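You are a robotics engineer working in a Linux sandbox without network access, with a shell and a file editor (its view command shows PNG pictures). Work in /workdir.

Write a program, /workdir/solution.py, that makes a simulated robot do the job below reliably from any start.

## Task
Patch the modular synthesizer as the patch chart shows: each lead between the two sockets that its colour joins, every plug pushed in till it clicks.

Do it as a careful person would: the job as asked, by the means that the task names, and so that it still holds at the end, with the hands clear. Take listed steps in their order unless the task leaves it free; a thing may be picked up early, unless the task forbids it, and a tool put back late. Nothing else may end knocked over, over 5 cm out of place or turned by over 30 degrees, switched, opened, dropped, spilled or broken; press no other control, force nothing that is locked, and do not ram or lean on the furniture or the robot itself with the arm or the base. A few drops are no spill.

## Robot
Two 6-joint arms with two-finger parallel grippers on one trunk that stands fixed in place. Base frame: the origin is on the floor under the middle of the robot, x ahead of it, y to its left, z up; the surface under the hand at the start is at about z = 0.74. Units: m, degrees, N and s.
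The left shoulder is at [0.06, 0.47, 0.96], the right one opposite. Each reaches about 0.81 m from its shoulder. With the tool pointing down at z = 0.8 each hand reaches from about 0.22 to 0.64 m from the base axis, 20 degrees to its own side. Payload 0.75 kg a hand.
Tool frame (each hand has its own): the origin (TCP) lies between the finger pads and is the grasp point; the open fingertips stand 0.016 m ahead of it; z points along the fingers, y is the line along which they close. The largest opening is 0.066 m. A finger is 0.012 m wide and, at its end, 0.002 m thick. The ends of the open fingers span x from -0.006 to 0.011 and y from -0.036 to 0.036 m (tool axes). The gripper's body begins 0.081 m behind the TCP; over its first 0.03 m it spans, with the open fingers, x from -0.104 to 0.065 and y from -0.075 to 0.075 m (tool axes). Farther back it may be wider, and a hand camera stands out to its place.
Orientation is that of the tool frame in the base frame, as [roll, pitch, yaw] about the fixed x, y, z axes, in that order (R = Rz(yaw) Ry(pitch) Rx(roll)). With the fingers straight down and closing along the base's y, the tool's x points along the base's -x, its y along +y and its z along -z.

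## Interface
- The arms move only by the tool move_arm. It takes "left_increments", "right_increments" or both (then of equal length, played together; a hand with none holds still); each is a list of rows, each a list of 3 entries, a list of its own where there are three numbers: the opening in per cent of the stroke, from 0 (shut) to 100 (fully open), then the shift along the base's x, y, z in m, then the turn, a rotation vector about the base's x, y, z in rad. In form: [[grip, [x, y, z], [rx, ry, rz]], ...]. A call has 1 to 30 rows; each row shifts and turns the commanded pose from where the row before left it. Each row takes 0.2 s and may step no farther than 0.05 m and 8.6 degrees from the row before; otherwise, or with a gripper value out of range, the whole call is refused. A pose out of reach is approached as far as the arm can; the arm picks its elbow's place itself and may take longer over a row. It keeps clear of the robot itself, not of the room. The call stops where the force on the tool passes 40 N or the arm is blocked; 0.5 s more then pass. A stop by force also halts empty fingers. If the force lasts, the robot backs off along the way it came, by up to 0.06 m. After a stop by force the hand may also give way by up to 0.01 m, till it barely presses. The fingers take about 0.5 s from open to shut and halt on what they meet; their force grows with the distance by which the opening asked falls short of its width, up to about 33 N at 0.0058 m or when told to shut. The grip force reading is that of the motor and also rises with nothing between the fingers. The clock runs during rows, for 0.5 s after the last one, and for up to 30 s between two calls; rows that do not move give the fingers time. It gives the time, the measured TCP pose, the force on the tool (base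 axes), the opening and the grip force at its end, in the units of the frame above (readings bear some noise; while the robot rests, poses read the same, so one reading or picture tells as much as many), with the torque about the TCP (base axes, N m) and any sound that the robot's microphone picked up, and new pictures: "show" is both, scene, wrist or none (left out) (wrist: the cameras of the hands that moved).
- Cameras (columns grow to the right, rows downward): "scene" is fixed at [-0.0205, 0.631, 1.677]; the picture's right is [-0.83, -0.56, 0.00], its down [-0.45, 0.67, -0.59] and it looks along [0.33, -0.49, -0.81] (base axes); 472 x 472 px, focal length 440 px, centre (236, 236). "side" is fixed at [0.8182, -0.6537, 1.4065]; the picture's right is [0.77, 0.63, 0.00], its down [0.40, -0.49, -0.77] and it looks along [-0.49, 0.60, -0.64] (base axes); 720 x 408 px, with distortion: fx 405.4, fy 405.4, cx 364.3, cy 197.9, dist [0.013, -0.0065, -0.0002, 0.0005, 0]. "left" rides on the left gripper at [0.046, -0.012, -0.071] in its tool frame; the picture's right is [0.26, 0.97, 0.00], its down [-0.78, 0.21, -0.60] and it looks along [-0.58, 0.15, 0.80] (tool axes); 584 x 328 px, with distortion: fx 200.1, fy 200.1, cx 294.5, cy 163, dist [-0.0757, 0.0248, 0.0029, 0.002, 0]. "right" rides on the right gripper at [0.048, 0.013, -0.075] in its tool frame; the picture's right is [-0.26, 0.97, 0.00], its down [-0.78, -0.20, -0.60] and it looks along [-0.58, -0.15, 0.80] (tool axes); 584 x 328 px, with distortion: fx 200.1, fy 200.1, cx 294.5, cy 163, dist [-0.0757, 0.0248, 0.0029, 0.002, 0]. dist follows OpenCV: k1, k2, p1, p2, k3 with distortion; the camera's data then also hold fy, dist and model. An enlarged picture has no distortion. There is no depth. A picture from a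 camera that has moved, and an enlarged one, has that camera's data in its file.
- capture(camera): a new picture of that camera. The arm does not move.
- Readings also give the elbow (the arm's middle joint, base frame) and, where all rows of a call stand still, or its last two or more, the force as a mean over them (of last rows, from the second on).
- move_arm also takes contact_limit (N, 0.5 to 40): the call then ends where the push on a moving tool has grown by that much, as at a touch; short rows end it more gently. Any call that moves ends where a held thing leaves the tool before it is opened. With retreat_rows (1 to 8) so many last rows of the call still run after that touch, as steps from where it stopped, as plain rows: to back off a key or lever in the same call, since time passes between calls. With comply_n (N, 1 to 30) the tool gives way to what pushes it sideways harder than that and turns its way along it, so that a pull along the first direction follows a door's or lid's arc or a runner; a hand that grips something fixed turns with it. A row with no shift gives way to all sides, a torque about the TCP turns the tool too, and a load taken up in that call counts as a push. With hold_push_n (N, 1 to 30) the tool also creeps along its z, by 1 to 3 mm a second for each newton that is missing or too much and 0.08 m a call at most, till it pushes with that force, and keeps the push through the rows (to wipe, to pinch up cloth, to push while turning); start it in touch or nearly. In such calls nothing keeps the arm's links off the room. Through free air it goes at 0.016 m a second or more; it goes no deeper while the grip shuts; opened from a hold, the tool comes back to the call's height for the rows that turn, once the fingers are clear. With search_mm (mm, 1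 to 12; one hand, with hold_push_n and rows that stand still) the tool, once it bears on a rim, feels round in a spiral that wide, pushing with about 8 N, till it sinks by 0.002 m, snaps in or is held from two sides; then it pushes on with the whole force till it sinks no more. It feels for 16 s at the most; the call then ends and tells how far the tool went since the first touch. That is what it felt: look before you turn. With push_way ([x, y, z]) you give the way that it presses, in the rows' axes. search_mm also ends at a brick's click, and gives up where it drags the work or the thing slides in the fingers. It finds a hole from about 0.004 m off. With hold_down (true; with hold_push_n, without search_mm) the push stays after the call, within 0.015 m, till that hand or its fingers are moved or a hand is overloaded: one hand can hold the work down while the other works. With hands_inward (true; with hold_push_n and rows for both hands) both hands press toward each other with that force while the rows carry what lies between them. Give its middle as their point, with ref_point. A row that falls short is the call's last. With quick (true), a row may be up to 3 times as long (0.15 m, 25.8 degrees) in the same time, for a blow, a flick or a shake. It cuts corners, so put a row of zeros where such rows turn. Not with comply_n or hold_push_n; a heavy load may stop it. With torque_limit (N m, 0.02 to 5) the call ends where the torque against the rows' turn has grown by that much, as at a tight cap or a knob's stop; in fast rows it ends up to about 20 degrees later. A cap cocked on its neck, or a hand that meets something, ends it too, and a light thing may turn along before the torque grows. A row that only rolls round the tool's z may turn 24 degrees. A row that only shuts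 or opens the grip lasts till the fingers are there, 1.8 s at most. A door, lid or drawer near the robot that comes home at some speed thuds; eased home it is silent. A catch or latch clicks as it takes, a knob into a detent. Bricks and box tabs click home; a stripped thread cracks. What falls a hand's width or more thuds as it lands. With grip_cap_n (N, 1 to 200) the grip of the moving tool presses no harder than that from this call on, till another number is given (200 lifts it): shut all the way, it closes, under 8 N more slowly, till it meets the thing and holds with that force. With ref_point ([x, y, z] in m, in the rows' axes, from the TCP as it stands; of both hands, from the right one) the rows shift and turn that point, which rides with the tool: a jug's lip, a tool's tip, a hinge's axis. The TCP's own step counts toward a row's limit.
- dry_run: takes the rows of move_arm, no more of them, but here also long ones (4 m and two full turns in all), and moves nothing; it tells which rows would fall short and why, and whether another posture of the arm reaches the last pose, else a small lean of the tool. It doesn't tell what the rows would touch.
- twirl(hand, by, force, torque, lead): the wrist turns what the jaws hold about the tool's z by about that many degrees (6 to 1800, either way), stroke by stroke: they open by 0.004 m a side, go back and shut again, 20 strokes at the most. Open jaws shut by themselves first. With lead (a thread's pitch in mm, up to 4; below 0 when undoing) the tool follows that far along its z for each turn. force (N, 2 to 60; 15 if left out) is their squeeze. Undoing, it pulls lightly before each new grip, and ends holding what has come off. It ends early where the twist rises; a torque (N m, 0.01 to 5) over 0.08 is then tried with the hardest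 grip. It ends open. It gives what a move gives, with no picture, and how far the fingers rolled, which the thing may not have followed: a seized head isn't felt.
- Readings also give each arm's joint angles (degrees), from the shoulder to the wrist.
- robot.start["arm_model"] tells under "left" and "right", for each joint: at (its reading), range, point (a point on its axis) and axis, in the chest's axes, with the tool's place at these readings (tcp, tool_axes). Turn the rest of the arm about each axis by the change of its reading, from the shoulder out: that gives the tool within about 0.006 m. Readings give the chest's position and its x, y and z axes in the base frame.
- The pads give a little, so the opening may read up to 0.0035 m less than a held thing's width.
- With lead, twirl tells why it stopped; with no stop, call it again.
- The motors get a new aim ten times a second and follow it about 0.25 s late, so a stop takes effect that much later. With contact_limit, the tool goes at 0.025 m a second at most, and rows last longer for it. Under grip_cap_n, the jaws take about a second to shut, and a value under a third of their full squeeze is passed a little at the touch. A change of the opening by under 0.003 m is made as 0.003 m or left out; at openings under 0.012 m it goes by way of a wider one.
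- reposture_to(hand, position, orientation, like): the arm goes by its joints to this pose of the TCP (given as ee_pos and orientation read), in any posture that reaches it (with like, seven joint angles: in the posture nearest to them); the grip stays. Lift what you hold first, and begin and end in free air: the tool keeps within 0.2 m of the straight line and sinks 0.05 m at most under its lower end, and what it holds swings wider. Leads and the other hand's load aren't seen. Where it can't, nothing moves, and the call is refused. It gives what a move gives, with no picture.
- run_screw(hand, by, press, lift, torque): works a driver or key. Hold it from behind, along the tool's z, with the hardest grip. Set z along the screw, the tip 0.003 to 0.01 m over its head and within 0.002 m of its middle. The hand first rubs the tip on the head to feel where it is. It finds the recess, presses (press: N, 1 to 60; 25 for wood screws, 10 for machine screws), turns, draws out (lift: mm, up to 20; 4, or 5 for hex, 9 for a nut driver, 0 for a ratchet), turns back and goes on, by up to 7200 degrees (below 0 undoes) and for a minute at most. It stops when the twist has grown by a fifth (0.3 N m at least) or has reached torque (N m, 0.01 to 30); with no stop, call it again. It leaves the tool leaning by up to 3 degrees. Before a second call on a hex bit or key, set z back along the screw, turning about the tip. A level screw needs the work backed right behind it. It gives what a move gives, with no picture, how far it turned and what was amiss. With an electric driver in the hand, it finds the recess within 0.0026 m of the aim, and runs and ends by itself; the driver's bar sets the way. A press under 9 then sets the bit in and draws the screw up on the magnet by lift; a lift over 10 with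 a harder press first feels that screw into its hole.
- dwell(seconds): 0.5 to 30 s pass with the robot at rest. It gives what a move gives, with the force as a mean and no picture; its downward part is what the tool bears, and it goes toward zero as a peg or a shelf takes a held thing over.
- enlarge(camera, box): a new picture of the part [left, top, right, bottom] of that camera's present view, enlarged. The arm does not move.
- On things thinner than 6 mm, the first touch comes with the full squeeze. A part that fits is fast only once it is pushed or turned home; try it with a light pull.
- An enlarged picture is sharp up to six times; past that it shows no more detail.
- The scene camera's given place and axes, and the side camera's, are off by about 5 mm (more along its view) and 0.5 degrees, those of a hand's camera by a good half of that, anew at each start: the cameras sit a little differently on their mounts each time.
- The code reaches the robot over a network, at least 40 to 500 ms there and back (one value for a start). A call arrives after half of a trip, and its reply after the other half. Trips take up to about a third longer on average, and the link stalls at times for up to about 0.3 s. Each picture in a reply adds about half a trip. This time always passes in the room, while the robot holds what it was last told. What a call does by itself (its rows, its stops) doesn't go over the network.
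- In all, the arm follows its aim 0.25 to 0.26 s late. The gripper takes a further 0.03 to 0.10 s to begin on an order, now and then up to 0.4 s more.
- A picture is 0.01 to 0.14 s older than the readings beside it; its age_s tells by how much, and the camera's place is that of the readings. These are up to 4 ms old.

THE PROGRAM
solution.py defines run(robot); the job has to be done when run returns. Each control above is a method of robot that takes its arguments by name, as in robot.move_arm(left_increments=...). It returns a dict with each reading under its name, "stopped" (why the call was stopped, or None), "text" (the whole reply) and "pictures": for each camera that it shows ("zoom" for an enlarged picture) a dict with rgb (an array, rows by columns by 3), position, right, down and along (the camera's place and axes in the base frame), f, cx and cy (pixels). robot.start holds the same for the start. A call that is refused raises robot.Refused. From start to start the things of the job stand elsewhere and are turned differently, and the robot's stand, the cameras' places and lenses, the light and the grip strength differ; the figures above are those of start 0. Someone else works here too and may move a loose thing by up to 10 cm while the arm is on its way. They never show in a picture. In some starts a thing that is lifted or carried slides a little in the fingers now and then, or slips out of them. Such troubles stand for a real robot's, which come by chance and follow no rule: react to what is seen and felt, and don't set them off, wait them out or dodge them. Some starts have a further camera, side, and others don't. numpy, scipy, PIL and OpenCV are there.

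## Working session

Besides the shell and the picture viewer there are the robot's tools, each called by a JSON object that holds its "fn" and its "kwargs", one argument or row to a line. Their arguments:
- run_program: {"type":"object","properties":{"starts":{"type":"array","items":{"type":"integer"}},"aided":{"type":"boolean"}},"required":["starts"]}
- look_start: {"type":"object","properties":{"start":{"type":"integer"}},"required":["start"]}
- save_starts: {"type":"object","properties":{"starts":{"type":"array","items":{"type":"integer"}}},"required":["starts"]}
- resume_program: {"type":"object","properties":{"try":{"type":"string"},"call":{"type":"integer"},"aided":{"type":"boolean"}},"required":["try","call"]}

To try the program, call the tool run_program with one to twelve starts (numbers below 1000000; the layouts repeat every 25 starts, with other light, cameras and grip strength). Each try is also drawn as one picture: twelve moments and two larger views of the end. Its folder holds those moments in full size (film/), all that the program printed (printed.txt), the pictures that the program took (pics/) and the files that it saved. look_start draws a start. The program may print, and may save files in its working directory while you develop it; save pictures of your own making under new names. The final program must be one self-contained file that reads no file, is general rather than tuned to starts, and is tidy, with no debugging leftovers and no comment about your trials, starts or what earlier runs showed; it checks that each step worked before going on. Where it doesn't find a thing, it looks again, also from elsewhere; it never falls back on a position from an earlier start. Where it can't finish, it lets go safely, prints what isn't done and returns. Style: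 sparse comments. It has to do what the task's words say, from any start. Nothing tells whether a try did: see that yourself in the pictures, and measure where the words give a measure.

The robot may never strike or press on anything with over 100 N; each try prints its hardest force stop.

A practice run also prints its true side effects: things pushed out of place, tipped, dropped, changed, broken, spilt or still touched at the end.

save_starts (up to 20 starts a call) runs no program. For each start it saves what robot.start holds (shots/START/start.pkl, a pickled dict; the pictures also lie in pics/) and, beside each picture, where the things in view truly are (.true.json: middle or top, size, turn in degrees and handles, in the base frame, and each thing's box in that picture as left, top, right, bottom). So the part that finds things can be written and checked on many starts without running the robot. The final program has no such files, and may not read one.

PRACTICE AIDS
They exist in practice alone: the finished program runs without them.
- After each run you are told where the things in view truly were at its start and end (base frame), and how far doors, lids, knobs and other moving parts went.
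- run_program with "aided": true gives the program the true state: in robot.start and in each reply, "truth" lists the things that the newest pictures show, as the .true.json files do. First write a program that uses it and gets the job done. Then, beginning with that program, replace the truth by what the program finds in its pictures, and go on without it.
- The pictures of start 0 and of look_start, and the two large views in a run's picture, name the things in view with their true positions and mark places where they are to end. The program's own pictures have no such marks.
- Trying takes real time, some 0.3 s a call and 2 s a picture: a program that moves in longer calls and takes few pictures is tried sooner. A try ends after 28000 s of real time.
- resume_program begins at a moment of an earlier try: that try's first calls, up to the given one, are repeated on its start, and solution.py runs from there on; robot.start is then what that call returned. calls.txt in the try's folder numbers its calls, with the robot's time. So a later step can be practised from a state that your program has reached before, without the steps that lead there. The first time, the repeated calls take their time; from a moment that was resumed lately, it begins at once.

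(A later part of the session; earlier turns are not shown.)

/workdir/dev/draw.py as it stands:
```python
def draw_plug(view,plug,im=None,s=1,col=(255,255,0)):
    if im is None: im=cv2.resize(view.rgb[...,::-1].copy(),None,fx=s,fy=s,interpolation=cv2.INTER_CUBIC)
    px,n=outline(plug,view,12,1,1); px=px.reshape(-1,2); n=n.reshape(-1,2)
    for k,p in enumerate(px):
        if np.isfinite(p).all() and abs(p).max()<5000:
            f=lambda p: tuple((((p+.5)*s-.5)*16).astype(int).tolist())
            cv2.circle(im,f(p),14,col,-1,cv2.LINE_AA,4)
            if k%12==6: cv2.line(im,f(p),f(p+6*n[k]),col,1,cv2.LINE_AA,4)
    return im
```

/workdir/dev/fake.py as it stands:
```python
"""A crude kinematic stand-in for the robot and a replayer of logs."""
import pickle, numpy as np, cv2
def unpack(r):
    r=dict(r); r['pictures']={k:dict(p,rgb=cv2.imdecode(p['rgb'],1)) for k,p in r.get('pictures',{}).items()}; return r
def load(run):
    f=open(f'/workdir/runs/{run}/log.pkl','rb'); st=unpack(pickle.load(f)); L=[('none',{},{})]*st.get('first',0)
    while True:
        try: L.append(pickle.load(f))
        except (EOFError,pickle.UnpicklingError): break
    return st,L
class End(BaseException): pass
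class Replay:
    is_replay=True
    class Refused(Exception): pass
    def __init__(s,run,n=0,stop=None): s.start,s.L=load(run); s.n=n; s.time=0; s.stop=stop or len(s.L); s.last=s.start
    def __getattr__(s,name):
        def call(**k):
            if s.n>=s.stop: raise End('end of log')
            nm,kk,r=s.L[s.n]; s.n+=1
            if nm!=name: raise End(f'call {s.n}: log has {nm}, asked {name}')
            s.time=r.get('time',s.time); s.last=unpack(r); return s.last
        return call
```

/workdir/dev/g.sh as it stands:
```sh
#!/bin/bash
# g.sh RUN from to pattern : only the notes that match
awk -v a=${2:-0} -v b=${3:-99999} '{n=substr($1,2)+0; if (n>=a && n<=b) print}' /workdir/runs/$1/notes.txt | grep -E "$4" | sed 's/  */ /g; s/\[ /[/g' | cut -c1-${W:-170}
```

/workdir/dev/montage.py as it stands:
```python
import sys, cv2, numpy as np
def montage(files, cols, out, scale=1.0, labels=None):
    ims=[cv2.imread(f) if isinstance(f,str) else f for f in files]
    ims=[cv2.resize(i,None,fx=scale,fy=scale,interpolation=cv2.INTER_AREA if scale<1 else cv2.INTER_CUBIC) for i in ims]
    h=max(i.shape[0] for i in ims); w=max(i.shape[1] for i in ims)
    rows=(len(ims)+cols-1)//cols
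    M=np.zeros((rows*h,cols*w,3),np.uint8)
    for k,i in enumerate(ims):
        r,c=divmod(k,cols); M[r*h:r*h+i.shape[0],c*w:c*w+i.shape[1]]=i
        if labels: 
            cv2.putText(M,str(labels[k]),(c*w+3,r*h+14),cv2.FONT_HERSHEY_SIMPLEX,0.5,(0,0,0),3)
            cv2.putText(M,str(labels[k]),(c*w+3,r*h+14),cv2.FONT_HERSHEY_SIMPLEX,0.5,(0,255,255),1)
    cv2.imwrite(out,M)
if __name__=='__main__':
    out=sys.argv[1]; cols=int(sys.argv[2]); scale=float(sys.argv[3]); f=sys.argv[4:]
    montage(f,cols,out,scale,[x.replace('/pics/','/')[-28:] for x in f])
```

{"fn": "run_program", "kwargs": {
  "starts": [300,301,302,303,304,307,308,309,311,312,315,319],
  "aided": true
}}

```text
start 300: the program ran to its end; ended at 1208 s after 508 calls; force stops 0; side effects: none; picture: runs/037_start300/film.png
truly, at the start (base frame, m): red synthesizer lead middle [0.341, -0.21, 0.743]; red synthesizer plug middle [0.49, -0.205, 0.747], turned 83.0 degrees; red synthesizer plug middle [0.484, -0.249, 0.747], turned 83.0 degrees; yellow synthesizer lead middle [0.291, 0.439, 0.743]; yellow synthesizer plug middle [0.439, 0.432, 0.747], turned 79.0 degrees; yellow synthesizer plug middle [0.431, 0.389, 0.747], turned 79.0 degrees; blue synthesizer lead middle [0.431, -0.392, 0.743]; blue synthesizer plug middle [0.549, -0.302, 0.747], turned 119.0 degrees; blue synthesizer plug middle [0.57, -0.341, 0.747], turned 119.0 degrees; green synthesizer lead middle [0.381, 0.549, 0.743]; green synthesizer plug middle [0.529, 0.534, 0.747], turned 76.0 degrees; green synthesizer plug middle [0.518, 0.492, 0.747], turned 76.0 degrees; orange synthesizer lead middle [0.414, 0.32, 0.743]; orange synthesizer plug middle [0.561, 0.301, 0.747], turned 74.0 degrees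; orange synthesizer plug middle [0.549, 0.259, 0.747], turned 74.0 degrees; modular envelope knob middle [0.487, -0.044, 0.807], turned to -0.0 degrees (shut -135.0, open 135.0)
truly, at the end (base frame, m): red synthesizer lead middle [0.436, 0.058, 0.865]; red synthesizer plug middle [0.465, 0.157, 0.808], turned 12.0 degrees; red synthesizer plug middle [0.459, 0.092, 0.808], turned -160.0 degrees; yellow synthesizer lead middle [0.49, 0.1, 0.833]; yellow synthesizer plug middle [0.446, -0.04, 0.808], turned -17.0 degrees; yellow synthesizer plug middle [0.419, 0.162, 0.808], turned -172.0 degrees; blue synthesizer lead middle [0.371, 0.0, 0.83]; blue synthesizer plug middle [0.453, 0.026, 0.808], turned -168.0 degrees; blue synthesizer plug middle [0.367, 0.1, 0.808], turned 119.0 degrees; green synthesizer lead middle [0.457, 0.024, 0.861]; green synthesizer plug middle [0.44, -0.105, 0.808], turned 62.0 degrees; green synthesizer plug middle [0.361, 0.035, 0.808], turned -5.0 degrees; orange synthesizer lead middle [0.344, -0.048, 0.906]; orange synthesizer plug middle [0.401, -0.035, 0.808], turned -14.0 degrees; orange synthesizer plug middle [0.394, -0.101, 0.808], turned -180.0 degrees; modular keys knob middle [0.506, 0.154, 0.807], turned to -0.0 degrees (shut -135.0, open 135.0)
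truly, parts that move: modular envelope knob turns from -135 (shut) to 135 (open) degrees: -0 at the start, -0 to -0 on the way, -0 at the end; modular keys knob turns from -135 (shut) to 135 (open) degrees: -0 at the start, -0 to -0 on the way, -0 at the end; modular oscillator knob turns from -135 (shut) to 135 (open) degrees: -0 at the start, -0 to -0 on the way, -0 at the end; modular amplifier knob turns from -135 (shut) to 135 (open) degrees: -0 at the start, -0 to -0 on the way, -0 at the end; modular filter knob turns from -135 (shut) to 135 (open) degrees: -0 at the start, -0 to -0 on the way, -0 at the end
All leads are patched.
time 1207.4

start 301: the program ran to its end; ended at 1454 s after 681 calls; force stops 0; side effects: none; picture: runs/037_start301/film.png
truly, at the start (base frame, m): red synthesizer lead middle [0.472, -0.308, 0.743]; red synthesizer plug middle [0.62, -0.292, 0.747], turned 87.0 degrees; red synthesizer plug middle [0.618, -0.337, 0.747], turned 87.0 degrees; yellow synthesizer lead middle [0.478, 0.256, 0.743]; yellow synthesizer plug middle [0.607, 0.329, 0.747], turned 111.0 degrees; yellow synthesizer plug middle [0.623, 0.288, 0.747], turned 111.0 degrees; blue synthesizer lead middle [0.445, -0.504, 0.743]; blue synthesizer plug middle [0.568, -0.422, 0.747], turned 115.0 degrees; blue synthesizer plug middle [0.587, -0.461, 0.747], turned 115.0 degrees; green synthesizer lead middle [0.514, 0.512, 0.743]; green synthesizer plug middle [0.652, 0.456, 0.747], turned 59.0 degrees; green synthesizer plug middle [0.63, 0.418, 0.747], turned 59.0 degrees; orange synthesizer lead middle [0.385, 0.152, 0.743]; orange synthesizer plug middle [0.529, 0.189, 0.747], turned 96.0 degrees; orange synthesizer plug middle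 [0.534, 0.145, 0.747], turned 96.0 degrees; modular synthesizer middle [0.502, -0.073, 0.771], turned -81.0 degrees
truly, at the end (base frame, m): red synthesizer lead middle [0.353, -0.061, 0.783]; red synthesizer plug middle [0.236, -0.063, 0.589], turned -104.0 degrees; red synthesizer plug middle [0.513, -0.004, 0.808], turned -168.0 degrees; yellow synthesizer lead middle [0.431, -0.028, 0.844]; yellow synthesizer plug middle [0.533, -0.135, 0.808], turned -29.0 degrees; yellow synthesizer plug middle [0.458, 0.054, 0.808], turned 169.0 degrees; blue synthesizer lead middle [0.446, -0.109, 0.828]; blue synthesizer plug middle [0.524, -0.069, 0.808], turned 139.0 degrees; blue synthesizer plug middle [0.423, -0.018, 0.808], turned 121.0 degrees; green synthesizer lead middle [0.532, -0.07, 0.859]; green synthesizer plug middle [0.543, -0.2, 0.808], turned 37.0 degrees; green synthesizer plug middle [0.433, -0.083, 0.808], turned -1.0 degrees; orange synthesizer lead middle [0.476, -0.107, 0.897]; orange synthesizer plug middle [0.488, -0.142, 0.808], turned -27.0 degrees; orange synthesizer plug middle [0.498, -0.207, 0.808], turned -159.0 degrees; modular amplifier knob middle [0.584, -0.194, 0.807], turned to -0.0 degrees (shut -135.0, open 135.0)
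truly, parts that move: modular amplifier knob turns from -135 (shut) to 135 (open) degrees: -0 at the start, -0 to -0 on the way, -0 at the end; modular keys knob turns from -135 (shut) to 135 (open) degrees: -0 at the start, -0 to -0 on the way, -0 at the end; modular oscillator knob turns from -135 (shut) to 135 (open) degrees: -0 at the start, -0 to -0 on the way, 0 at the end; modular envelope knob turns from -135 (shut) to 135 (open) degrees: -0 at the start, -0 to -0 on the way, -0 at the end; modular filter knob turns from -135 (shut) to 135 (open) degrees: -0 at the start, -0 to -0 on the way, 0 at the end
red lead: no loose red plug was found
red lead: no loose red plug was found
red lead: no loose red plug was found
red lead: the right arm fell short: out of reach
red lead: the right arm fell short: out of reach
red lead: the right arm fell short: out of reach
red lead: the right arm fell short: out of reach
red lead: the right arm fell short: out of reach
red lead: the right arm fell short: out of reach
red lead: the right arm fell short: out of reach
red lead: the right arm fell short: out of reach
red lead: the right arm fell short: out of reach
red lead: the right arm fell short: out of reach
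red lead: the right arm fell short: out of reach
red lead: the right arm fell short: out of reach
red lead: the right arm fell short: out of reach
red lead: the right arm fell short: out of reach
red lead: the right arm fell short: out of reach
Not patched: red.
time 1454.1

start 302: the program ran to its end; ended at 1199 s after 501 calls; force stops 0; side effects: none; picture: runs/037_start302/film.png
truly, at the start (base frame, m): red synthesizer lead middle [0.323, -0.287, 0.743]; red synthesizer plug middle [0.465, -0.238, 0.747], turned 103.0 degrees; red synthesizer plug middle [0.468, -0.28, 0.747], turned 96.0 degrees; yellow synthesizer lead middle [0.462, 0.332, 0.743]; yellow synthesizer plug middle [0.608, 0.359, 0.747], turned 92.0 degrees; yellow synthesizer plug middle [0.609, 0.315, 0.747], turned 92.0 degrees; blue synthesizer lead middle [0.34, -0.343, 0.744]; blue synthesizer plug middle [0.487, -0.391, 0.747], turned 62.0 degrees; blue synthesizer plug middle [0.455, -0.426, 0.747], turned 71.0 degrees; green synthesizer lead middle [0.342, 0.565, 0.743]; green synthesizer plug middle [0.476, 0.501, 0.747], turned 56.0 degrees; green synthesizer plug middle [0.452, 0.464, 0.747], turned 56.0 degrees; orange synthesizer lead middle [0.466, 0.244, 0.743]; orange synthesizer plug middle [0.612, 0.266, 0.747], turned 90.0 degrees; orange synthesizer plug middle [0.613, 0.222, 0.747], turned 90.0 degrees; modular keys knob middle [0.51, 0.136, 0.807], turned to -0.0 degrees (shut -135.0, open 135.0)
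truly, at the end (base frame, m): red synthesizer lead middle [0.509, 0.031, 0.85]; red synthesizer plug middle [0.469, 0.132, 0.808], turned -67.0 degrees; red synthesizer plug middle [0.475, 0.067, 0.808], turned 15.0 degrees; yellow synthesizer lead middle [0.384, 0.042, 0.856]; yellow synthesizer plug middle [0.487, -0.065, 0.808], turned -20.0 degrees; yellow synthesizer plug middle [0.423, 0.128, 0.808], turned -124.0 degrees; blue synthesizer lead middle [0.392, -0.033, 0.835]; blue synthesizer plug middle [0.481, 0.001, 0.808], turned -163.0 degrees; blue synthesizer plug middle [0.383, 0.058, 0.808], turned 17.0 degrees; green synthesizer lead middle [0.487, 0.0, 0.863]; green synthesizer plug middle [0.493, -0.13, 0.808], turned 58.0 degrees; green synthesizer plug middle [0.389, -0.007, 0.808], turned -12.0 degrees; orange synthesizer lead middle [0.51, -0.049, 0.864]; orange synthesizer plug middle [0.441, -0.069, 0.808], turned 39.0 degrees; orange synthesizer plug middle [0.447, -0.135, 0.808], turned -73.0 degrees; modular keys knob middle [0.51, 0.136, 0.807], turned to 0.0 degrees (shut -135.0, open 135.0)
truly, parts that move: modular keys knob turns from -135 (shut) to 135 (open) degrees: -0 at the start, -0 to -0 on the way, 0 at the end; modular oscillator knob turns from -135 (shut) to 135 (open) degrees: -0 at the start, -0 to -0 on the way, 0 at the end; modular amplifier knob turns from -135 (shut) to 135 (open) degrees: -0 at the start, -0 to -0 on the way, 0 at the end; modular envelope knob turns from -135 (shut) to 135 (open) degrees: -0 at the start, -0 to -0 on the way, 0 at the end; modular filter knob turns from -135 (shut) to 135 (open) degrees: 0 at the start, 0 to 0 on the way, 0 at the end
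red lead: the right hand missed the plug
All leads are patched.
time 1198.7

start 303: the program ran to its end; ended at 1277 s after 546 calls; force stops 0; side effects: none; picture: runs/037_start303/film.png
truly, at the start (base frame, m): red synthesizer lead middle [0.337, -0.286, 0.743]; red synthesizer plug middle [0.485, -0.305, 0.747], turned 74.0 degrees; red synthesizer plug middle [0.472, -0.347, 0.747], turned 74.0 degrees; yellow synthesizer lead middle [0.313, 0.333, 0.744]; yellow synthesizer plug middle [0.461, 0.35, 0.747], turned 88.0 degrees; yellow synthesizer plug middle [0.459, 0.306, 0.747], turned 88.0 degrees; blue synthesizer lead middle [0.303, -0.461, 0.743]; blue synthesizer plug middle [0.448, -0.429, 0.747], turned 94.0 degrees; blue synthesizer plug middle [0.451, -0.472, 0.747], turned 94.0 degrees; green synthesizer lead middle [0.407, 0.313, 0.743]; green synthesizer plug middle [0.552, 0.344, 0.747], turned 94.0 degrees; green synthesizer plug middle [0.555, 0.3, 0.747], turned 94.0 degrees; orange synthesizer lead middle [0.34, 0.23, 0.743]; orange synthesizer plug middle [0.485, 0.199, 0.747], turned 69.0 degrees; orange synthesizer plug middle [0.47, 0.158, 0.747], turned 69.0 degrees; modular envelope knob middle [0.494, -0.132, 0.807], turned to -0.0 degrees (shut -135.0, open 135.0)
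truly, at the end (base frame, m): red synthesizer lead middle [0.47, -0.041, 0.852]; red synthesizer plug middle [0.429, 0.059, 0.808], turned -92.0 degrees; red synthesizer plug middle [0.437, -0.006, 0.808], turned 9.0 degrees; yellow synthesizer lead middle [0.349, -0.035, 0.851]; yellow synthesizer plug middle [0.383, 0.053, 0.808], turned 100.0 degrees; yellow synthesizer plug middle [0.453, -0.137, 0.808], turned -25.0 degrees; blue synthesizer lead middle [0.343, -0.065, 0.825]; blue synthesizer plug middle [0.346, -0.018, 0.808], turned -28.0 degrees; blue synthesizer plug middle [0.445, -0.072, 0.808], turned -172.0 degrees; green synthesizer lead middle [0.46, -0.075, 0.869]; green synthesizer plug middle [0.461, -0.203, 0.808], turned 35.0 degrees; green synthesizer plug middle [0.354, -0.083, 0.808], turned -50.0 degrees; orange synthesizer lead middle [0.458, -0.111, 0.877]; orange synthesizer plug middle [0.407, -0.143, 0.808], turned -54.0 degrees; orange synthesizer plug middle [0.416, -0.209, 0.808], turned 139.0 degrees; modular amplifier knob middle [0.502, -0.198, 0.807], turned to 0.0 degrees (shut -135.0, open 135.0)
truly, parts that move: modular envelope knob turns from -135 (shut) to 135 (open) degrees: -0 at the start, -0 to -0 on the way, 0 at the end; modular amplifier knob turns from -135 (shut) to 135 (open) degrees: -0 at the start, -0 to -0 on the way, 0 at the end; modular keys knob turns from -135 (shut) to 135 (open) degrees: -0 at the start, -0 to -0 on the way, 0 at the end; modular oscillator knob turns from -135 (shut) to 135 (open) degrees: -0 at the start, -0 to -0 on the way, 0 at the end; modular filter knob turns from -135 (shut) to 135 (open) degrees: -0 at the start, -0 to -0 on the way, -0 at the end
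All leads are patched.
time 1276.0

start 304: the program ran to its end; ended at 1135 s after 551 calls; force stops 0; side effects: none; picture: runs/037_start304/film.png
truly, at the start (base frame, m): red synthesizer lead middle [0.423, -0.407, 0.743]; red synthesizer plug middle [0.563, -0.357, 0.747], turned 101.0 degrees; red synthesizer plug middle [0.571, -0.401, 0.747], turned 101.0 degrees; yellow synthesizer lead middle [0.438, 0.31, 0.743]; yellow synthesizer plug middle [0.584, 0.279, 0.747], turned 68.0 degrees; yellow synthesizer plug middle [0.567, 0.239, 0.747], turned 71.0 degrees; blue synthesizer lead middle [0.457, -0.542, 0.743]; blue synthesizer plug middle [0.591, -0.478, 0.747], turned 107.0 degrees; blue synthesizer plug middle [0.604, -0.52, 0.747], turned 107.0 degrees; green synthesizer lead middle [0.374, 0.301, 0.744]; green synthesizer plug middle [0.502, 0.373, 0.748], turned 106.0 degrees; green synthesizer plug middle [0.52, 0.334, 0.747], turned 108.0 degrees; orange synthesizer lead middle [0.494, 0.094, 0.743]; orange synthesizer plug middle [0.639, 0.079, 0.747], turned 82.0 degrees; orange synthesizer plug middle [0.633, 0.035, 0.747], turned 82.0 degrees; modular keys knob middle [0.5, 0.037, 0.807], turned to -0.0 degrees (shut -135.0, open 135.0)
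truly, at the end (base frame, m): red synthesizer lead middle [0.398, -0.001, 0.854]; red synthesizer plug middle [0.459, 0.038, 0.808], turned 13.0 degrees; red synthesizer plug middle [0.457, -0.028, 0.808], turned -170.0 degrees; yellow synthesizer lead middle [0.365, -0.043, 0.845]; yellow synthesizer plug middle [0.413, 0.039, 0.808], turned 83.0 degrees; yellow synthesizer plug middle [0.455, -0.16, 0.808], turned -3.0 degrees; blue synthesizer lead middle [0.36, -0.114, 0.826]; blue synthesizer plug middle [0.456, -0.094, 0.808], turned 127.0 degrees; blue synthesizer plug middle [0.365, -0.026, 0.808], turned 114.0 degrees; green synthesizer lead middle [0.455, -0.098, 0.855]; green synthesizer plug middle [0.364, -0.092, 0.808], turned -170.0 degrees; green synthesizer plug middle [0.454, -0.226, 0.808], turned -102.0 degrees; orange synthesizer lead middle [0.434, -0.128, 0.871]; orange synthesizer plug middle [0.408, -0.225, 0.808], turned 134.0 degrees; orange synthesizer plug middle [0.409, -0.159, 0.808], turned -25.0 degrees; modular amplifier knob middle [0.495, -0.227, 0.807], turned to -0.0 degrees (shut -135.0, open 135.0)
truly, parts that move: modular keys knob turns from -135 (shut) to 135 (open) degrees: -0 at the start, -0 to -0 on the way, -0 at the end; modular amplifier knob turns from -135 (shut) to 135 (open) degrees: -0 at the start, -0 to -0 on the way, -0 at the end; modular oscillator knob turns from -135 (shut) to 135 (open) degrees: -0 at the start, -0 to -0 on the way, -0 at the end; modular envelope knob turns from -135 (shut) to 135 (open) degrees: -0 at the start, -0 to -0 on the way, -0 at the end; modular filter knob turns from -135 (shut) to 135 (open) degrees: -0 at the start, -0 to -0 on the way, 0 at the end
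All leads are patched.
time 1135.0

start 307: the program ran to its end; ended at 1190 s after 588 calls; force stops 0; side effects: none; picture: runs/037_start307/film.png
truly, at the start (base frame, m): red synthesizer lead middle [0.559, -0.203, 0.743]; red synthesizer plug middle [0.7, -0.25, 0.747], turned 63.0 degrees; red synthesizer plug middle [0.68, -0.29, 0.747], turned 63.0 degrees; yellow synthesizer lead middle [0.54, 0.215, 0.745]; yellow synthesizer plug middle [0.658, 0.302, 0.747], turned 114.0 degrees; yellow synthesizer plug middle [0.676, 0.261, 0.747], turned 114.0 degrees; blue synthesizer lead middle [0.318, -0.336, 0.742]; blue synthesizer plug middle [0.455, -0.395, 0.747], turned 59.0 degrees; blue synthesizer plug middle [0.432, -0.432, 0.747], turned 59.0 degrees; green synthesizer lead middle [0.373, 0.435, 0.743]; green synthesizer plug middle [0.521, 0.438, 0.747], turned 83.0 degrees; green synthesizer plug middle [0.515, 0.394, 0.747], turned 83.0 degrees; orange synthesizer lead middle [0.345, 0.312, 0.743]; orange synthesizer plug middle [0.474, 0.239, 0.747], turned 52.0 degrees; orange synthesizer plug middle [0.447, 0.204, 0.747], turned 52.0 degrees; modular amplifier knob middle [0.525, -0.192, 0.807], turned to -0.0 degrees (shut -135.0, open 135.0)
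truly, at the end (base frame, m): red synthesizer lead middle [0.563, -0.027, 0.842]; red synthesizer plug middle [0.537, 0.01, 0.808], turned -109.0 degrees; red synthesizer plug middle [0.553, 0.074, 0.808], turned 63.0 degrees; yellow synthesizer lead middle [0.446, -0.012, 0.91]; yellow synthesizer plug middle [0.504, -0.117, 0.808], turned 29.0 degrees; yellow synthesizer plug middle [0.509, 0.086, 0.808], turned -127.0 degrees; blue synthesizer lead middle [0.558, -0.031, 0.847]; blue synthesizer plug middle [0.448, 0.033, 0.808], turned -96.0 degrees; blue synthesizer plug middle [0.52, -0.054, 0.808], turned 140.0 degrees; green synthesizer lead middle [0.45, -0.149, 0.887]; green synthesizer plug middle [0.488, -0.181, 0.808], turned 128.0 degrees; green synthesizer plug middle [0.431, -0.031, 0.808], turned -12.0 degrees; orange synthesizer lead middle [0.382, -0.13, 0.855]; orange synthesizer plug middle [0.459, -0.106, 0.808], turned -8.0 degrees; orange synthesizer plug middle [0.443, -0.17, 0.808], turned -158.0 degrees; modular amplifier knob middle [0.527, -0.192, 0.807], turned to 0.0 degrees (shut -135.0, open 135.0)
truly, parts that move: modular amplifier knob turns from -135 (shut) to 135 (open) degrees: -0 at the start, -0 to -0 on the way, 0 at the end; modular oscillator knob turns from -135 (shut) to 135 (open) degrees: -0 at the start, -0 to -0 on the way, -0 at the end; modular envelope knob turns from -135 (shut) to 135 (open) degrees: -0 at the start, -0 to -0 on the way, 0 at the end; modular keys knob turns from -135 (shut) to 135 (open) degrees: -0 at the start, -0 to -0 on the way, 0 at the end; modular filter knob turns from -135 (shut) to 135 (open) degrees: -0 at the start, -0 to -0 on the way, 0 at the end
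All leads are patched.
time 1189.6

start 308: the program ran to its end; ended at 1143 s after 530 calls; force stops 0; side effects: none; picture: runs/037_start308/film.png
truly, at the start (base frame, m): red synthesizer lead middle [0.428, -0.375, 0.744]; red synthesizer plug middle [0.573, -0.343, 0.747], turned 95.0 degrees; red synthesizer plug middle [0.574, -0.388, 0.747], turned 92.0 degrees; yellow synthesizer lead middle [0.37, 0.276, 0.743]; yellow synthesizer plug middle [0.518, 0.281, 0.747], turned 84.0 degrees; yellow synthesizer plug middle [0.514, 0.237, 0.747], turned 84.0 degrees; blue synthesizer lead middle [0.351, -0.412, 0.743]; blue synthesizer plug middle [0.494, -0.438, 0.748], turned 71.0 degrees; blue synthesizer plug middle [0.486, -0.479, 0.747], turned 72.0 degrees; green synthesizer lead middle [0.292, 0.409, 0.743]; green synthesizer plug middle [0.44, 0.416, 0.747], turned 85.0 degrees; green synthesizer plug middle [0.436, 0.373, 0.747], turned 85.0 degrees; orange synthesizer lead middle [0.354, 0.132, 0.743]; orange synthesizer plug middle [0.498, 0.166, 0.747], turned 95.0 degrees; orange synthesizer plug middle [0.502, 0.122, 0.747], turned 95.0 degrees; modular synthesizer middle [0.519, -0.103, 0.771], turned -78.0 degrees
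truly, at the end (base frame, m): red synthesizer lead middle [0.457, -0.035, 0.863]; red synthesizer plug middle [0.514, 0.03, 0.808], turned -16.0 degrees; red synthesizer plug middle [0.527, -0.034, 0.808], turned -162.0 degrees; yellow synthesizer lead middle [0.444, -0.063, 0.847]; yellow synthesizer plug middle [0.554, -0.164, 0.808], turned -30.0 degrees; yellow synthesizer plug middle [0.469, 0.021, 0.808], turned -169.0 degrees; blue synthesizer lead middle [0.518, -0.123, 0.83]; blue synthesizer plug middle [0.437, -0.053, 0.808], turned -166.0 degrees; blue synthesizer plug middle [0.541, -0.099, 0.808], turned 142.0 degrees; green synthesizer lead middle [0.548, -0.102, 0.849]; green synthesizer plug middle [0.567, -0.228, 0.808], turned 54.0 degrees; green synthesizer plug middle [0.45, -0.117, 0.808], turned -19.0 degrees; orange synthesizer lead middle [0.495, -0.136, 0.893]; orange synthesizer plug middle [0.509, -0.173, 0.808], turned -28.0 degrees; orange synthesizer plug middle [0.522, -0.237, 0.808], turned -169.0 degrees; modular amplifier knob middle [0.607, -0.22, 0.807], turned to -0.0 degrees (shut -135.0, open 135.0)
truly, parts that move: modular amplifier knob turns from -135 (shut) to 135 (open) degrees: -0 at the start, -0 to -0 on the way, -0 at the end; modular keys knob turns from -135 (shut) to 135 (open) degrees: -0 at the start, -0 to -0 on the way, -0 at the end; modular oscillator knob turns from -135 (shut) to 135 (open) degrees: -0 at the start, -0 to -0 on the way, -0 at the end; modular envelope knob turns from -135 (shut) to 135 (open) degrees: -0 at the start, -0 to -0 on the way, -0 at the end; modular filter knob turns from -135 (shut) to 135 (open) degrees: -0 at the start, -0 to -0 on the way, -0 at the end
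All leads are patched.
time 1142.7

start 309: the program ran to its end; ended at 1222 s after 537 calls; force stops 0; side effects: none; picture: runs/037_start309/film.png
truly, at the start (base frame, m): red synthesizer lead middle [0.387, -0.366, 0.743]; red synthesizer plug middle [0.529, -0.325, 0.747], turned 97.0 degrees; red synthesizer plug middle [0.535, -0.369, 0.747], turned 97.0 degrees; yellow synthesizer lead middle [0.301, 0.336, 0.743]; yellow synthesizer plug middle [0.438, 0.277, 0.747], turned 58.0 degrees; yellow synthesizer plug middle [0.413, 0.238, 0.748], turned 60.0 degrees; blue synthesizer lead middle [0.423, -0.529, 0.743]; blue synthesizer plug middle [0.557, -0.465, 0.747], turned 107.0 degrees; blue synthesizer plug middle [0.57, -0.508, 0.747], turned 107.0 degrees; green synthesizer lead middle [0.341, 0.469, 0.743]; green synthesizer plug middle [0.479, 0.417, 0.747], turned 61.0 degrees; green synthesizer plug middle [0.458, 0.378, 0.747], turned 61.0 degrees; orange synthesizer lead middle [0.415, 0.242, 0.743]; orange synthesizer plug middle [0.56, 0.216, 0.747], turned 71.0 degrees; orange synthesizer plug middle [0.548, 0.174, 0.747], turned 71.0 degrees; modular keys knob middle [0.573, 0.03, 0.807], turned to -0.0 degrees (shut -135.0, open 135.0)
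truly, at the end (base frame, m): red synthesizer lead middle [0.465, -0.046, 0.836]; red synthesizer plug middle [0.538, -0.039, 0.808], turned -70.0 degrees; red synthesizer plug middle [0.532, 0.026, 0.808], turned -164.0 degrees; yellow synthesizer lead middle [0.464, -0.068, 0.842]; yellow synthesizer plug middle [0.549, -0.171, 0.808], turned -9.0 degrees; yellow synthesizer plug middle [0.486, 0.023, 0.808], turned -17.0 degrees; blue synthesizer lead middle [0.53, -0.113, 0.831]; blue synthesizer plug middle [0.446, -0.047, 0.808], turned -170.0 degrees; blue synthesizer plug middle [0.543, -0.105, 0.808], turned 120.0 degrees; green synthesizer lead middle [0.55, -0.108, 0.86]; green synthesizer plug middle [0.554, -0.237, 0.808], turned 62.0 degrees; green synthesizer plug middle [0.452, -0.113, 0.808], turned -18.0 degrees; orange synthesizer lead middle [0.53, -0.13, 0.865]; orange synthesizer plug middle [0.509, -0.24, 0.808], turned 134.0 degrees; orange synthesizer plug middle [0.503, -0.175, 0.808], turned -19.0 degrees; modular amplifier knob middle [0.595, -0.233, 0.807], turned to 0.0 degrees (shut -135.0, open 135.0)
truly, parts that move: modular keys knob turns from -135 (shut) to 135 (open) degrees: -0 at the start, -0 to -0 on the way, 0 at the end; modular amplifier knob turns from -135 (shut) to 135 (open) degrees: -0 at the start, -0 to -0 on the way, 0 at the end; modular oscillator knob turns from -135 (shut) to 135 (open) degrees: -0 at the start, -0 to -0 on the way, 0 at the end; modular envelope knob turns from -135 (shut) to 135 (open) degrees: -0 at the start, -0 to -0 on the way, -0 at the end; modular filter knob turns from -135 (shut) to 135 (open) degrees: -0 at the start, -0 to -0 on the way, -0 at the end
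All leads are patched.
time 1221.2

start 311: the program ran to its end; ended at 1236 s after 499 calls; force stops 0; side effects: none; picture: runs/037_start311/film.png
truly, at the start (base frame, m): red synthesizer lead middle [0.395, -0.345, 0.743]; red synthesizer plug middle [0.508, -0.253, 0.747], turned 118.0 degrees; red synthesizer plug middle [0.534, -0.288, 0.747], turned 123.0 degrees; yellow synthesizer lead middle [0.268, 0.423, 0.743]; yellow synthesizer plug middle [0.401, 0.358, 0.747], turned 55.0 degrees; yellow synthesizer plug middle [0.376, 0.321, 0.747], turned 55.0 degrees; blue synthesizer lead middle [0.359, -0.357, 0.745]; blue synthesizer plug middle [0.505, -0.388, 0.748], turned 70.0 degrees; blue synthesizer plug middle [0.484, -0.437, 0.747], turned 68.0 degrees; green synthesizer lead middle [0.419, 0.493, 0.743]; green synthesizer plug middle [0.558, 0.44, 0.747], turned 61.0 degrees; green synthesizer plug middle [0.537, 0.402, 0.747], turned 61.0 degrees; orange synthesizer lead middle [0.34, 0.28, 0.743]; orange synthesizer plug middle [0.488, 0.29, 0.747], turned 85.0 degrees; orange synthesizer plug middle [0.485, 0.246, 0.747], turned 85.0 degrees; modular synthesizer middle [0.449, 0.014, 0.771], turned -85.0 degrees
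truly, at the end (base frame, m): red synthesizer lead middle [0.471, 0.039, 0.853]; red synthesizer plug middle [0.459, 0.148, 0.808], turned 52.0 degrees; red synthesizer plug middle [0.465, 0.082, 0.808], turned -153.0 degrees; yellow synthesizer lead middle [0.375, 0.05, 0.843]; yellow synthesizer plug middle [0.477, -0.049, 0.808], turned -21.0 degrees; yellow synthesizer plug middle [0.413, 0.144, 0.808], turned -67.0 degrees; blue synthesizer lead middle [0.39, 0.013, 0.846]; blue synthesizer plug middle [0.373, 0.074, 0.808], turned 29.0 degrees; blue synthesizer plug middle [0.471, 0.016, 0.808], turned -160.0 degrees; green synthesizer lead middle [0.475, 0.014, 0.858]; green synthesizer plug middle [0.483, -0.115, 0.808], turned 79.0 degrees; green synthesizer plug middle [0.379, 0.008, 0.808], turned -9.0 degrees; orange synthesizer lead middle [0.503, -0.039, 0.852]; orange synthesizer plug middle [0.431, -0.054, 0.808], turned -15.0 degrees; orange synthesizer plug middle [0.437, -0.119, 0.808], turned -88.0 degrees; modular keys knob middle [0.5, 0.152, 0.807], turned to -0.0 degrees (shut -135.0, open 135.0)
truly, parts that move: modular keys knob turns from -135 (shut) to 135 (open) degrees: -0 at the start, -0 to -0 on the way, -0 at the end; modular oscillator knob turns from -135 (shut) to 135 (open) degrees: -0 at the start, -0 to -0 on the way, -0 at the end; modular envelope knob turns from -135 (shut) to 135 (open) degrees: -0 at the start, -0 to -0 on the way, -0 at the end; modular amplifier knob turns from -135 (shut) to 135 (open) degrees: -0 at the start, -0 to -0 on the way, -0 at the end; modular filter knob turns from -135 (shut) to 135 (open) degrees: -0 at the start, -0 to -0 on the way, -0 at the end
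All leads are patched.
time 1235.3

start 312: the program ran to its end; ended at 1192 s after 530 calls; force stops 0; side effects: none; picture: runs/037_start312/film.png
truly, at the start (base frame, m): red synthesizer lead middle [0.385, -0.245, 0.745]; red synthesizer plug middle [0.526, -0.199, 0.747], turned 100.0 degrees; red synthesizer plug middle [0.533, -0.241, 0.747], turned 94.0 degrees; yellow synthesizer lead middle [0.522, 0.392, 0.743]; yellow synthesizer plug middle [0.66, 0.441, 0.747], turned 105.0 degrees; yellow synthesizer plug middle [0.672, 0.398, 0.747], turned 99.0 degrees; blue synthesizer lead middle [0.387, -0.282, 0.743]; blue synthesizer plug middle [0.531, -0.315, 0.747], turned 74.0 degrees; blue synthesizer plug middle [0.517, -0.355, 0.747], turned 70.0 degrees; green synthesizer lead middle [0.418, 0.426, 0.743]; green synthesizer plug middle [0.539, 0.518, 0.747], turned 125.0 degrees; green synthesizer plug middle [0.55, 0.485, 0.747], turned 120.0 degrees; orange synthesizer lead middle [0.358, 0.304, 0.743]; orange synthesizer plug middle [0.504, 0.327, 0.747], turned 90.0 degrees; orange synthesizer plug middle [0.505, 0.283, 0.747], turned 90.0 degrees; modular synthesizer middle [0.498, 0.052, 0.771], turned -93.0 degrees
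truly, at the end (base frame, m): red synthesizer lead middle [0.558, 0.079, 0.844]; red synthesizer plug middle [0.523, 0.117, 0.808], turned -155.0 degrees; red synthesizer plug middle [0.527, 0.183, 0.808], turned 130.0 degrees; yellow synthesizer lead middle [0.554, 0.126, 0.837]; yellow synthesizer plug middle [0.516, -0.015, 0.808], turned -18.0 degrees; yellow synthesizer plug middle [0.481, 0.185, 0.808], turned 165.0 degrees; blue synthesizer lead middle [0.436, 0.021, 0.84]; blue synthesizer plug middle [0.52, 0.051, 0.808], turned -167.0 degrees; blue synthesizer plug middle [0.431, 0.122, 0.808], turned 162.0 degrees; green synthesizer lead middle [0.424, -0.045, 0.845]; green synthesizer plug middle [0.428, 0.056, 0.808], turned -7.0 degrees; green synthesizer plug middle [0.513, -0.081, 0.808], turned 175.0 degrees; orange synthesizer lead middle [0.533, 0.001, 0.848]; orange synthesizer plug middle [0.47, -0.013, 0.808], turned -12.0 degrees; orange synthesizer plug middle [0.467, -0.079, 0.808], turned -34.0 degrees; modular keys knob middle [0.568, 0.18, 0.807], turned to 0.0 degrees (shut -135.0, open 135.0)
truly, parts that move: modular keys knob turns from -135 (shut) to 135 (open) degrees: -0 at the start, -0 to -0 on the way, 0 at the end; modular oscillator knob turns from -135 (shut) to 135 (open) degrees: -0 at the start, -0 to -0 on the way, 0 at the end; modular amplifier knob turns from -135 (shut) to 135 (open) degrees: -0 at the start, -0 to -0 on the way, 0 at the end; modular envelope knob turns from -135 (shut) to 135 (open) degrees: -0 at the start, -0 to -0 on the way, 0 at the end; modular filter knob turns from -135 (shut) to 135 (open) degrees: -0 at the start, -0 to -0 on the way, -0 at the end
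orange lead: the left arm fell short: out of reach
All leads are patched.
time 1191.2

start 315: the program ran to its end; ended at 1217 s after 534 calls; force stops 0; side effects: none; picture: runs/037_start315/film.png
truly, at the start (base frame, m): red synthesizer lead middle [0.386, -0.233, 0.743]; red synthesizer plug middle [0.531, -0.202, 0.747], turned 94.0 degrees; red synthesizer plug middle [0.533, -0.246, 0.747], turned 94.0 degrees; yellow synthesizer lead middle [0.467, 0.351, 0.743]; yellow synthesizer plug middle [0.588, 0.436, 0.747], turned 112.0 degrees; yellow synthesizer plug middle [0.608, 0.398, 0.747], turned 117.0 degrees; blue synthesizer lead middle [0.283, -0.345, 0.743]; blue synthesizer plug middle [0.418, -0.284, 0.747], turned 106.0 degrees; blue synthesizer plug middle [0.431, -0.326, 0.747], turned 106.0 degrees; green synthesizer lead middle [0.355, 0.517, 0.743]; green synthesizer plug middle [0.496, 0.565, 0.747], turned 100.0 degrees; green synthesizer plug middle [0.504, 0.521, 0.747], turned 100.0 degrees; orange synthesizer lead middle [0.383, 0.326, 0.747]; orange synthesizer plug middle [0.532, 0.319, 0.748], turned 74.0 degrees; orange synthesizer plug middle [0.522, 0.275, 0.748], turned 82.0 degrees; modular synthesizer middle [0.472, 0.039, 0.771], turned -74.0 degrees
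truly, at the end (base frame, m): red synthesizer lead middle [0.516, 0.076, 0.849]; red synthesizer plug middle [0.476, 0.108, 0.808], turned -156.0 degrees; red synthesizer plug middle [0.458, 0.172, 0.808], turned 108.0 degrees; yellow synthesizer lead middle [0.451, 0.087, 0.846]; yellow synthesizer plug middle [0.511, -0.019, 0.808], turned -7.0 degrees; yellow synthesizer plug middle [0.414, 0.159, 0.808], turned -46.0 degrees; blue synthesizer lead middle [0.395, 0.03, 0.832]; blue synthesizer plug middle [0.387, 0.083, 0.808], turned 41.0 degrees; blue synthesizer plug middle [0.493, 0.044, 0.808], turned -162.0 degrees; green synthesizer lead middle [0.526, 0.02, 0.872]; green synthesizer plug middle [0.405, 0.02, 0.808], turned -6.0 degrees; green synthesizer plug middle [0.529, -0.083, 0.808], turned -161.0 degrees; orange synthesizer lead middle [0.512, 0.014, 0.869]; orange synthesizer plug middle [0.485, -0.095, 0.808], turned 69.0 degrees; orange synthesizer plug middle [0.467, -0.031, 0.808], turned -16.0 degrees; modular keys knob middle [0.497, 0.183, 0.807], turned to 0.0 degrees (shut -135.0, open 135.0)
truly, parts that move: modular keys knob turns from -135 (shut) to 135 (open) degrees: -0 at the start, -0 to -0 on the way, 0 at the end; modular oscillator knob turns from -135 (shut) to 135 (open) degrees: -0 at the start, -0 to -0 on the way, 0 at the end; modular envelope knob turns from -135 (shut) to 135 (open) degrees: -0 at the start, -0 to -0 on the way, 0 at the end; modular amplifier knob turns from -135 (shut) to 135 (open) degrees: -0 at the start, -0 to -0 on the way, 0 at the end; modular filter knob turns from -135 (shut) to 135 (open) degrees: -0 at the start, -0 to -0 on the way, 0 at the end
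green lead: the left hand missed the plug
All leads are patched.
time 1216.9

start 319: the program ran to its end; ended at 1063 s after 514 calls; force stops 0; side effects: none; picture: runs/037_start319/film.png
truly, at the start (base frame, m): red synthesizer lead middle [0.368, -0.33, 0.743]; red synthesizer plug middle [0.497, -0.258, 0.747], turned 110.0 degrees; red synthesizer plug middle [0.513, -0.299, 0.747], turned 110.0 degrees; yellow synthesizer lead middle [0.321, 0.426, 0.744]; yellow synthesizer plug middle [0.46, 0.38, 0.748], turned 61.0 degrees; yellow synthesizer plug middle [0.443, 0.337, 0.747], turned 63.0 degrees; blue synthesizer lead middle [0.434, -0.412, 0.743]; blue synthesizer plug middle [0.572, -0.358, 0.747], turned 103.0 degrees; blue synthesizer plug middle [0.582, -0.401, 0.747], turned 103.0 degrees; green synthesizer lead middle [0.437, 0.429, 0.743]; green synthesizer plug middle [0.584, 0.459, 0.747], turned 94.0 degrees; green synthesizer plug middle [0.584, 0.416, 0.747], turned 94.0 degrees; orange synthesizer lead middle [0.393, 0.277, 0.743]; orange synthesizer plug middle [0.542, 0.285, 0.747], turned 85.0 degrees; orange synthesizer plug middle [0.537, 0.241, 0.747], turned 85.0 degrees; modular amplifier knob middle [0.494, -0.15, 0.807], turned to -0.0 degrees (shut -135.0, open 135.0)
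truly, at the end (base frame, m): red synthesizer lead middle [0.497, 0.01, 0.854]; red synthesizer plug middle [0.528, 0.115, 0.808], turned 9.0 degrees; red synthesizer plug middle [0.51, 0.051, 0.808], turned -162.0 degrees; yellow synthesizer lead middle [0.505, 0.072, 0.835]; yellow synthesizer plug middle [0.473, -0.076, 0.808], turned -24.0 degrees; yellow synthesizer plug middle [0.484, 0.127, 0.808], turned -155.0 degrees; blue synthesizer lead middle [0.412, -0.026, 0.838]; blue synthesizer plug middle [0.492, -0.012, 0.808], turned -170.0 degrees; blue synthesizer plug middle [0.421, 0.077, 0.808], turned 87.0 degrees; green synthesizer lead middle [0.38, -0.083, 0.845]; green synthesizer plug middle [0.403, 0.013, 0.808], turned -13.0 degrees; green synthesizer plug middle [0.455, -0.139, 0.808], turned 165.0 degrees; orange synthesizer lead middle [0.473, -0.031, 0.879]; orange synthesizer plug middle [0.411, -0.126, 0.808], turned 52.0 degrees; orange synthesizer plug middle [0.429, -0.063, 0.808], turned -19.0 degrees; modular amplifier knob middle [0.494, -0.15, 0.807], turned to 0.0 degrees (shut -135.0, open 135.0)
truly, parts that move: modular amplifier knob turns from -135 (shut) to 135 (open) degrees: -0 at the start, -0 to -0 on the way, 0 at the end; modular oscillator knob turns from -135 (shut) to 135 (open) degrees: -0 at the start, -0 to -0 on the way, 0 at the end; modular envelope knob turns from -135 (shut) to 135 (open) degrees: -0 at the start, -0 to -0 on the way, 0 at the end; modular keys knob turns from -135 (shut) to 135 (open) degrees: -0 at the start, -0 to -0 on the way, -0 at the end; modular filter knob turns from -135 (shut) to 135 (open) degrees: -0 at the start, -0 to -0 on the way, 0 at the end
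All leads are patched.
time 1062.9
```

```bash
cd /workdir/dev; W=200 ./g.sh 037_start301 108 290 'find|TROUBLE|clear place|carry|handover plan|gripped|rebound|put down|# |resync' | cut -c1-190 | head -80
```

```text
[108 270s] # None ['heard: snap']
[110 275s] rebound 0.20 17
[116 287s] find red [0.62 -0.28 0.75] [array([616.98, -288.82, 746.03]), array([615.31, -333.06, 746.06])] 0
[122 298s] gripped right 4.80 [37.64 -1.62 6.27]
[124 300s] carry right [464.81 -325.62 1305.38] [-0.56 -5.4 -0.44] [5.85 -63.79 10.54] 0.02 [19.22 0.42 56.72 -3. 50.49 7.54]
[128 310s] clear place [429. -484. 742.88] 0.60 0.59999996
[128 310s] carry right [429. -484. 1259.38] [-0.07 0.54 0.08] [0.16 -60.18 -2.23] 0.00 [-1.6 -11.61 74.44 -0.75 49.13 -0.48]
[129 313s] handover plan [-29.34 45.22 -5.08] [-30.82 13.26 26.24 179.09] 0.67 [34.12 20.41 81.2 17.28 57.35 63.16] [-69.79 57.06 32.37 38. 52.52 127.23]
[138 333s] gripped left 13.70 [7.04 -0.91 7.05]
[142 340s] find red [0.42 -0.48 0.75] [] 0
[143 341s] find red [0.5 -0.48 0.75] [] 0
[144 343s] find red [0.32 -0.44 0.75] [] 0
[145 346s] find red [0.58 -0.46 0.75] [] 0
[146 349s] find red [0.36 -0.34 0.75] [] 2
[147 357s] find red [0.37 0.16 0.75] [] 0
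[147 357s] TROUBLE no loose red plug was found
[164 408s] # None ['heard: snap']
[166 412s] rebound 0.20 12
[172 423s] find red [0.44 -0.46 0.75] [] 0
[173 425s] find red [0.52 -0.46 0.75] [] 0
[174 427s] find red [0.34 -0.42 0.75] [] 0
[175 429s] find red [0.6 -0.42 0.75] [] 0
[176 432s] find red [0.38 -0.32 0.75] [] 1
[178 436s] find red [0.25 -0.09 0.75] [] 0
[179 442s] find red [0.22 -0.38 0.75] [] 0
[180 446s] find red [0.68 -0.4 0.75] [] 0
[181 449s] find red [0.22 -0.28 0.75] [] 0
[182 452s] find red [0.52 -0.16 0.81] [] 0
[183 455s] find red [0.8 -0.38 0.75] [] 0
[185 460s] find red [0.22 -0.22 0.75] [] 0
[186 464s] find red [0.62 -0.14 0.81] [] 0
[187 467s] find red [0.38 -0.08 0.75] [] 0
[187 467s] TROUBLE no loose red plug was found
[190 473s] find red [0.44 -0.46 0.75] [] 0
[191 474s] find red [0.52 -0.44 0.75] [] 0
[192 476s] find red [0.34 -0.42 0.75] [] 0
[193 479s] find red [0.6 -0.44 0.75] [] 0
[194 481s] find red [0.38 -0.32 0.75] [] 0
[195 484s] find red [0.22 -0.38 0.75] [] 0
[196 487s] find red [0.68 -0.42 0.75] [] 0
[197 490s] find red [0.46 -0.2 0.81] [] 0
[198 492s] find red [0.22 -0.28 0.75] [] 0
[199 495s] find red [0.56 -0.18 0.81] [] 0
[200 499s] find red [0.22 -0.2 0.75] [] 0
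[201 503s] find red [0.8 -0.36 0.75] [] 0
[202 507s] find red [0.38 -0.2 0.75] [] 0
[203 510s] find red [0.64 -0.12 0.75] [] 0
[203 510s] TROUBLE no loose red plug was found
[206 514s] find red [0.44 -0.46 0.75] [] 0
[207 516s] find red [0.52 -0.46 0.75] [] 0
[208 518s] find red [0.34 -0.42 0.75] [] 0
[209 520s] find red [0.6 -0.44 0.75] [] 0
[210 524s] # None ["right hand out of reach, approached as far as the arm can: row 13 (row 13: the arm would meet the robot's body; short by 0.007 m and 1.0 degrees)"]
[210 524s] TROUBLE the right arm fell short: out of reach
[213 526s] resync right [0.27 0.15 0.01 -0.12 0.01 0.3 ]
[214 529s] find red [0.44 -0.46 0.75] [] 0
[215 530s] find red [0.52 -0.46 0.75] [] 0
[216 532s] find red [0.34 -0.42 0.75] [] 0
[217 535s] find red [0.62 -0.44 0.75] [] 0
[218 539s] # None ["right hand out of reach, approached as far as the arm can: row 14 (row 14: the arm would meet the robot's body; short by 0.006 m and 0.0 degrees)"]
[218 539s] TROUBLE the right arm fell short: out of reach
[221 541s] resync right [0.88 -0.05 0.02 -0.49 -0. 1.02]
[222 544s] find red [0.44 -0.46 0.75] [] 0
[223 545s] find red [0.52 -0.46 0.75] [] 0
[224 547s] find red [0.34 -0.42 0.75] [] 0
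[225 550s] find red [0.62 -0.44 0.75] [] 0
[226 554s] # None ["right hand out of reach, approached as far as the arm can: row 14 (row 14: the arm would meet the robot's body; short by 0.009 m and 1.0 degrees)"]
[226 554s] TROUBLE the right arm fell short: out of reach
[229 556s] resync right [0.09 -0.07 0.03 -0.03 0.03 0.1 ]
[231 560s] resync left [0. 0.01 -0.01 -0.01 0.1 0. ]
[232 562s] find yellow [0.62 0.3 0.75] [array([602.43, 330.79, 746.03]), array([618.82, 289.36, 746.16])] 0
[238 572s] gripped left 4.80 [38.33 0.48 7.36]
[240 574s] carry left [462.23 275.72 1305.38] [0.63 -0.18 -0.02] [-3.43 -66.74 -18.77] 0.00 [-25.62 4.17 52.39 3.13 50.96 -10.42]
[244 585s] clear place [429. 311. 742.88] 0.60 0.59999096
[244 585s] carry left [429. 311. 1259.38] [0.04 0.33 0.08] [-0.37 -59.95 -18.28] 0.00 [-21.62 -1.36 60.53 0.24 59.79 -10.52]
[245 588s] handover plan [-4.74 -4.33 -0.85] [8.72 19.64 -27.98 179.34] 0.19 [-40.24 51.84 34.36 -32.8 84.41 -53.17] [68.82 39.27 59.47 -43.99 63.05 -106.09]
[254 606s] gripped right 13.70 [5.36 0.97 8.14]
[258 614s] find yellow [0.42 0.32 0.75] [array([402.34, 231.11, 745.96])] 0
[264 625s] gripped left 4.80 [37.4 -0.14 8.73]
[266 626s] carry left [388.28 208.17 958.88] [0.26 0.3 -0.03] [-2.64 -0.05 -2.59] 0.01 [-32.95 34.37 64.45 -2.11 79.6 -29.97]
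```

```bash
cd /workdir/dev; export OMP_NUM_THREADS=1; cat > tp.py <<'E'
from lib import *
run=sys.argv[1]; col=sys.argv[2]; a,b=map(int,sys.argv[3:5])
st,L=load(run); last=None
for i,(n,k,r) in enumerate(L,1):
    if not a<=i<=b: continue
    m=sorted(tuple(t['centre']) for t in r.get('truth') or [] if t['name']==col+' synthesizer plug')
    if last is None or len(m)!=len(last) or (m and np.abs(np.array(m)-np.array(last)).max()>0.02): print(i,m); last=m
E
python3 tp.py 037_start301 red 108 200
```

```text
108 [(0.618, -0.336, 0.747), (0.62, -0.292, 0.747)]
123 [(0.615, -0.336, 0.789), (0.62, -0.291, 0.747)]
125 [(0.522, -0.325, 0.774), (0.54, -0.319, 1.253)]
126 [(0.469, -0.331, 1.34), (0.477, -0.332, 0.833)]
127 [(0.46, -0.328, 0.831), (0.469, -0.331, 1.34)]
128 [(0.409, -0.326, 0.833), (0.469, -0.331, 1.34)]
129 [(0.383, -0.483, 0.784), (0.439, -0.483, 1.292)]
130 [(0.373, -0.434, 0.749), (0.393, -0.143, 1.0)]
132 [(0.319, -0.377, 0.749), (0.393, -0.143, 0.999)]
135 [(0.289, -0.365, 0.749), (0.393, -0.143, 0.998)]
138 [(0.262, -0.353, 0.749), (0.393, -0.144, 0.998)]
139 [(0.236, -0.073, 0.563), (0.393, -0.144, 0.998)]
140 [(0.26, -0.098, 0.561), (0.393, -0.144, 0.998)]
152 [(0.24, -0.083, 0.671), (0.488, 0.021, 0.954)]
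154 [(0.242, -0.062, 0.611), (0.5, 0.005, 0.859)]
161 [(0.241, -0.061, 0.612), (0.514, -0.004, 0.833)]
164 [(0.241, -0.061, 0.611), (0.513, -0.004, 0.808)]
```

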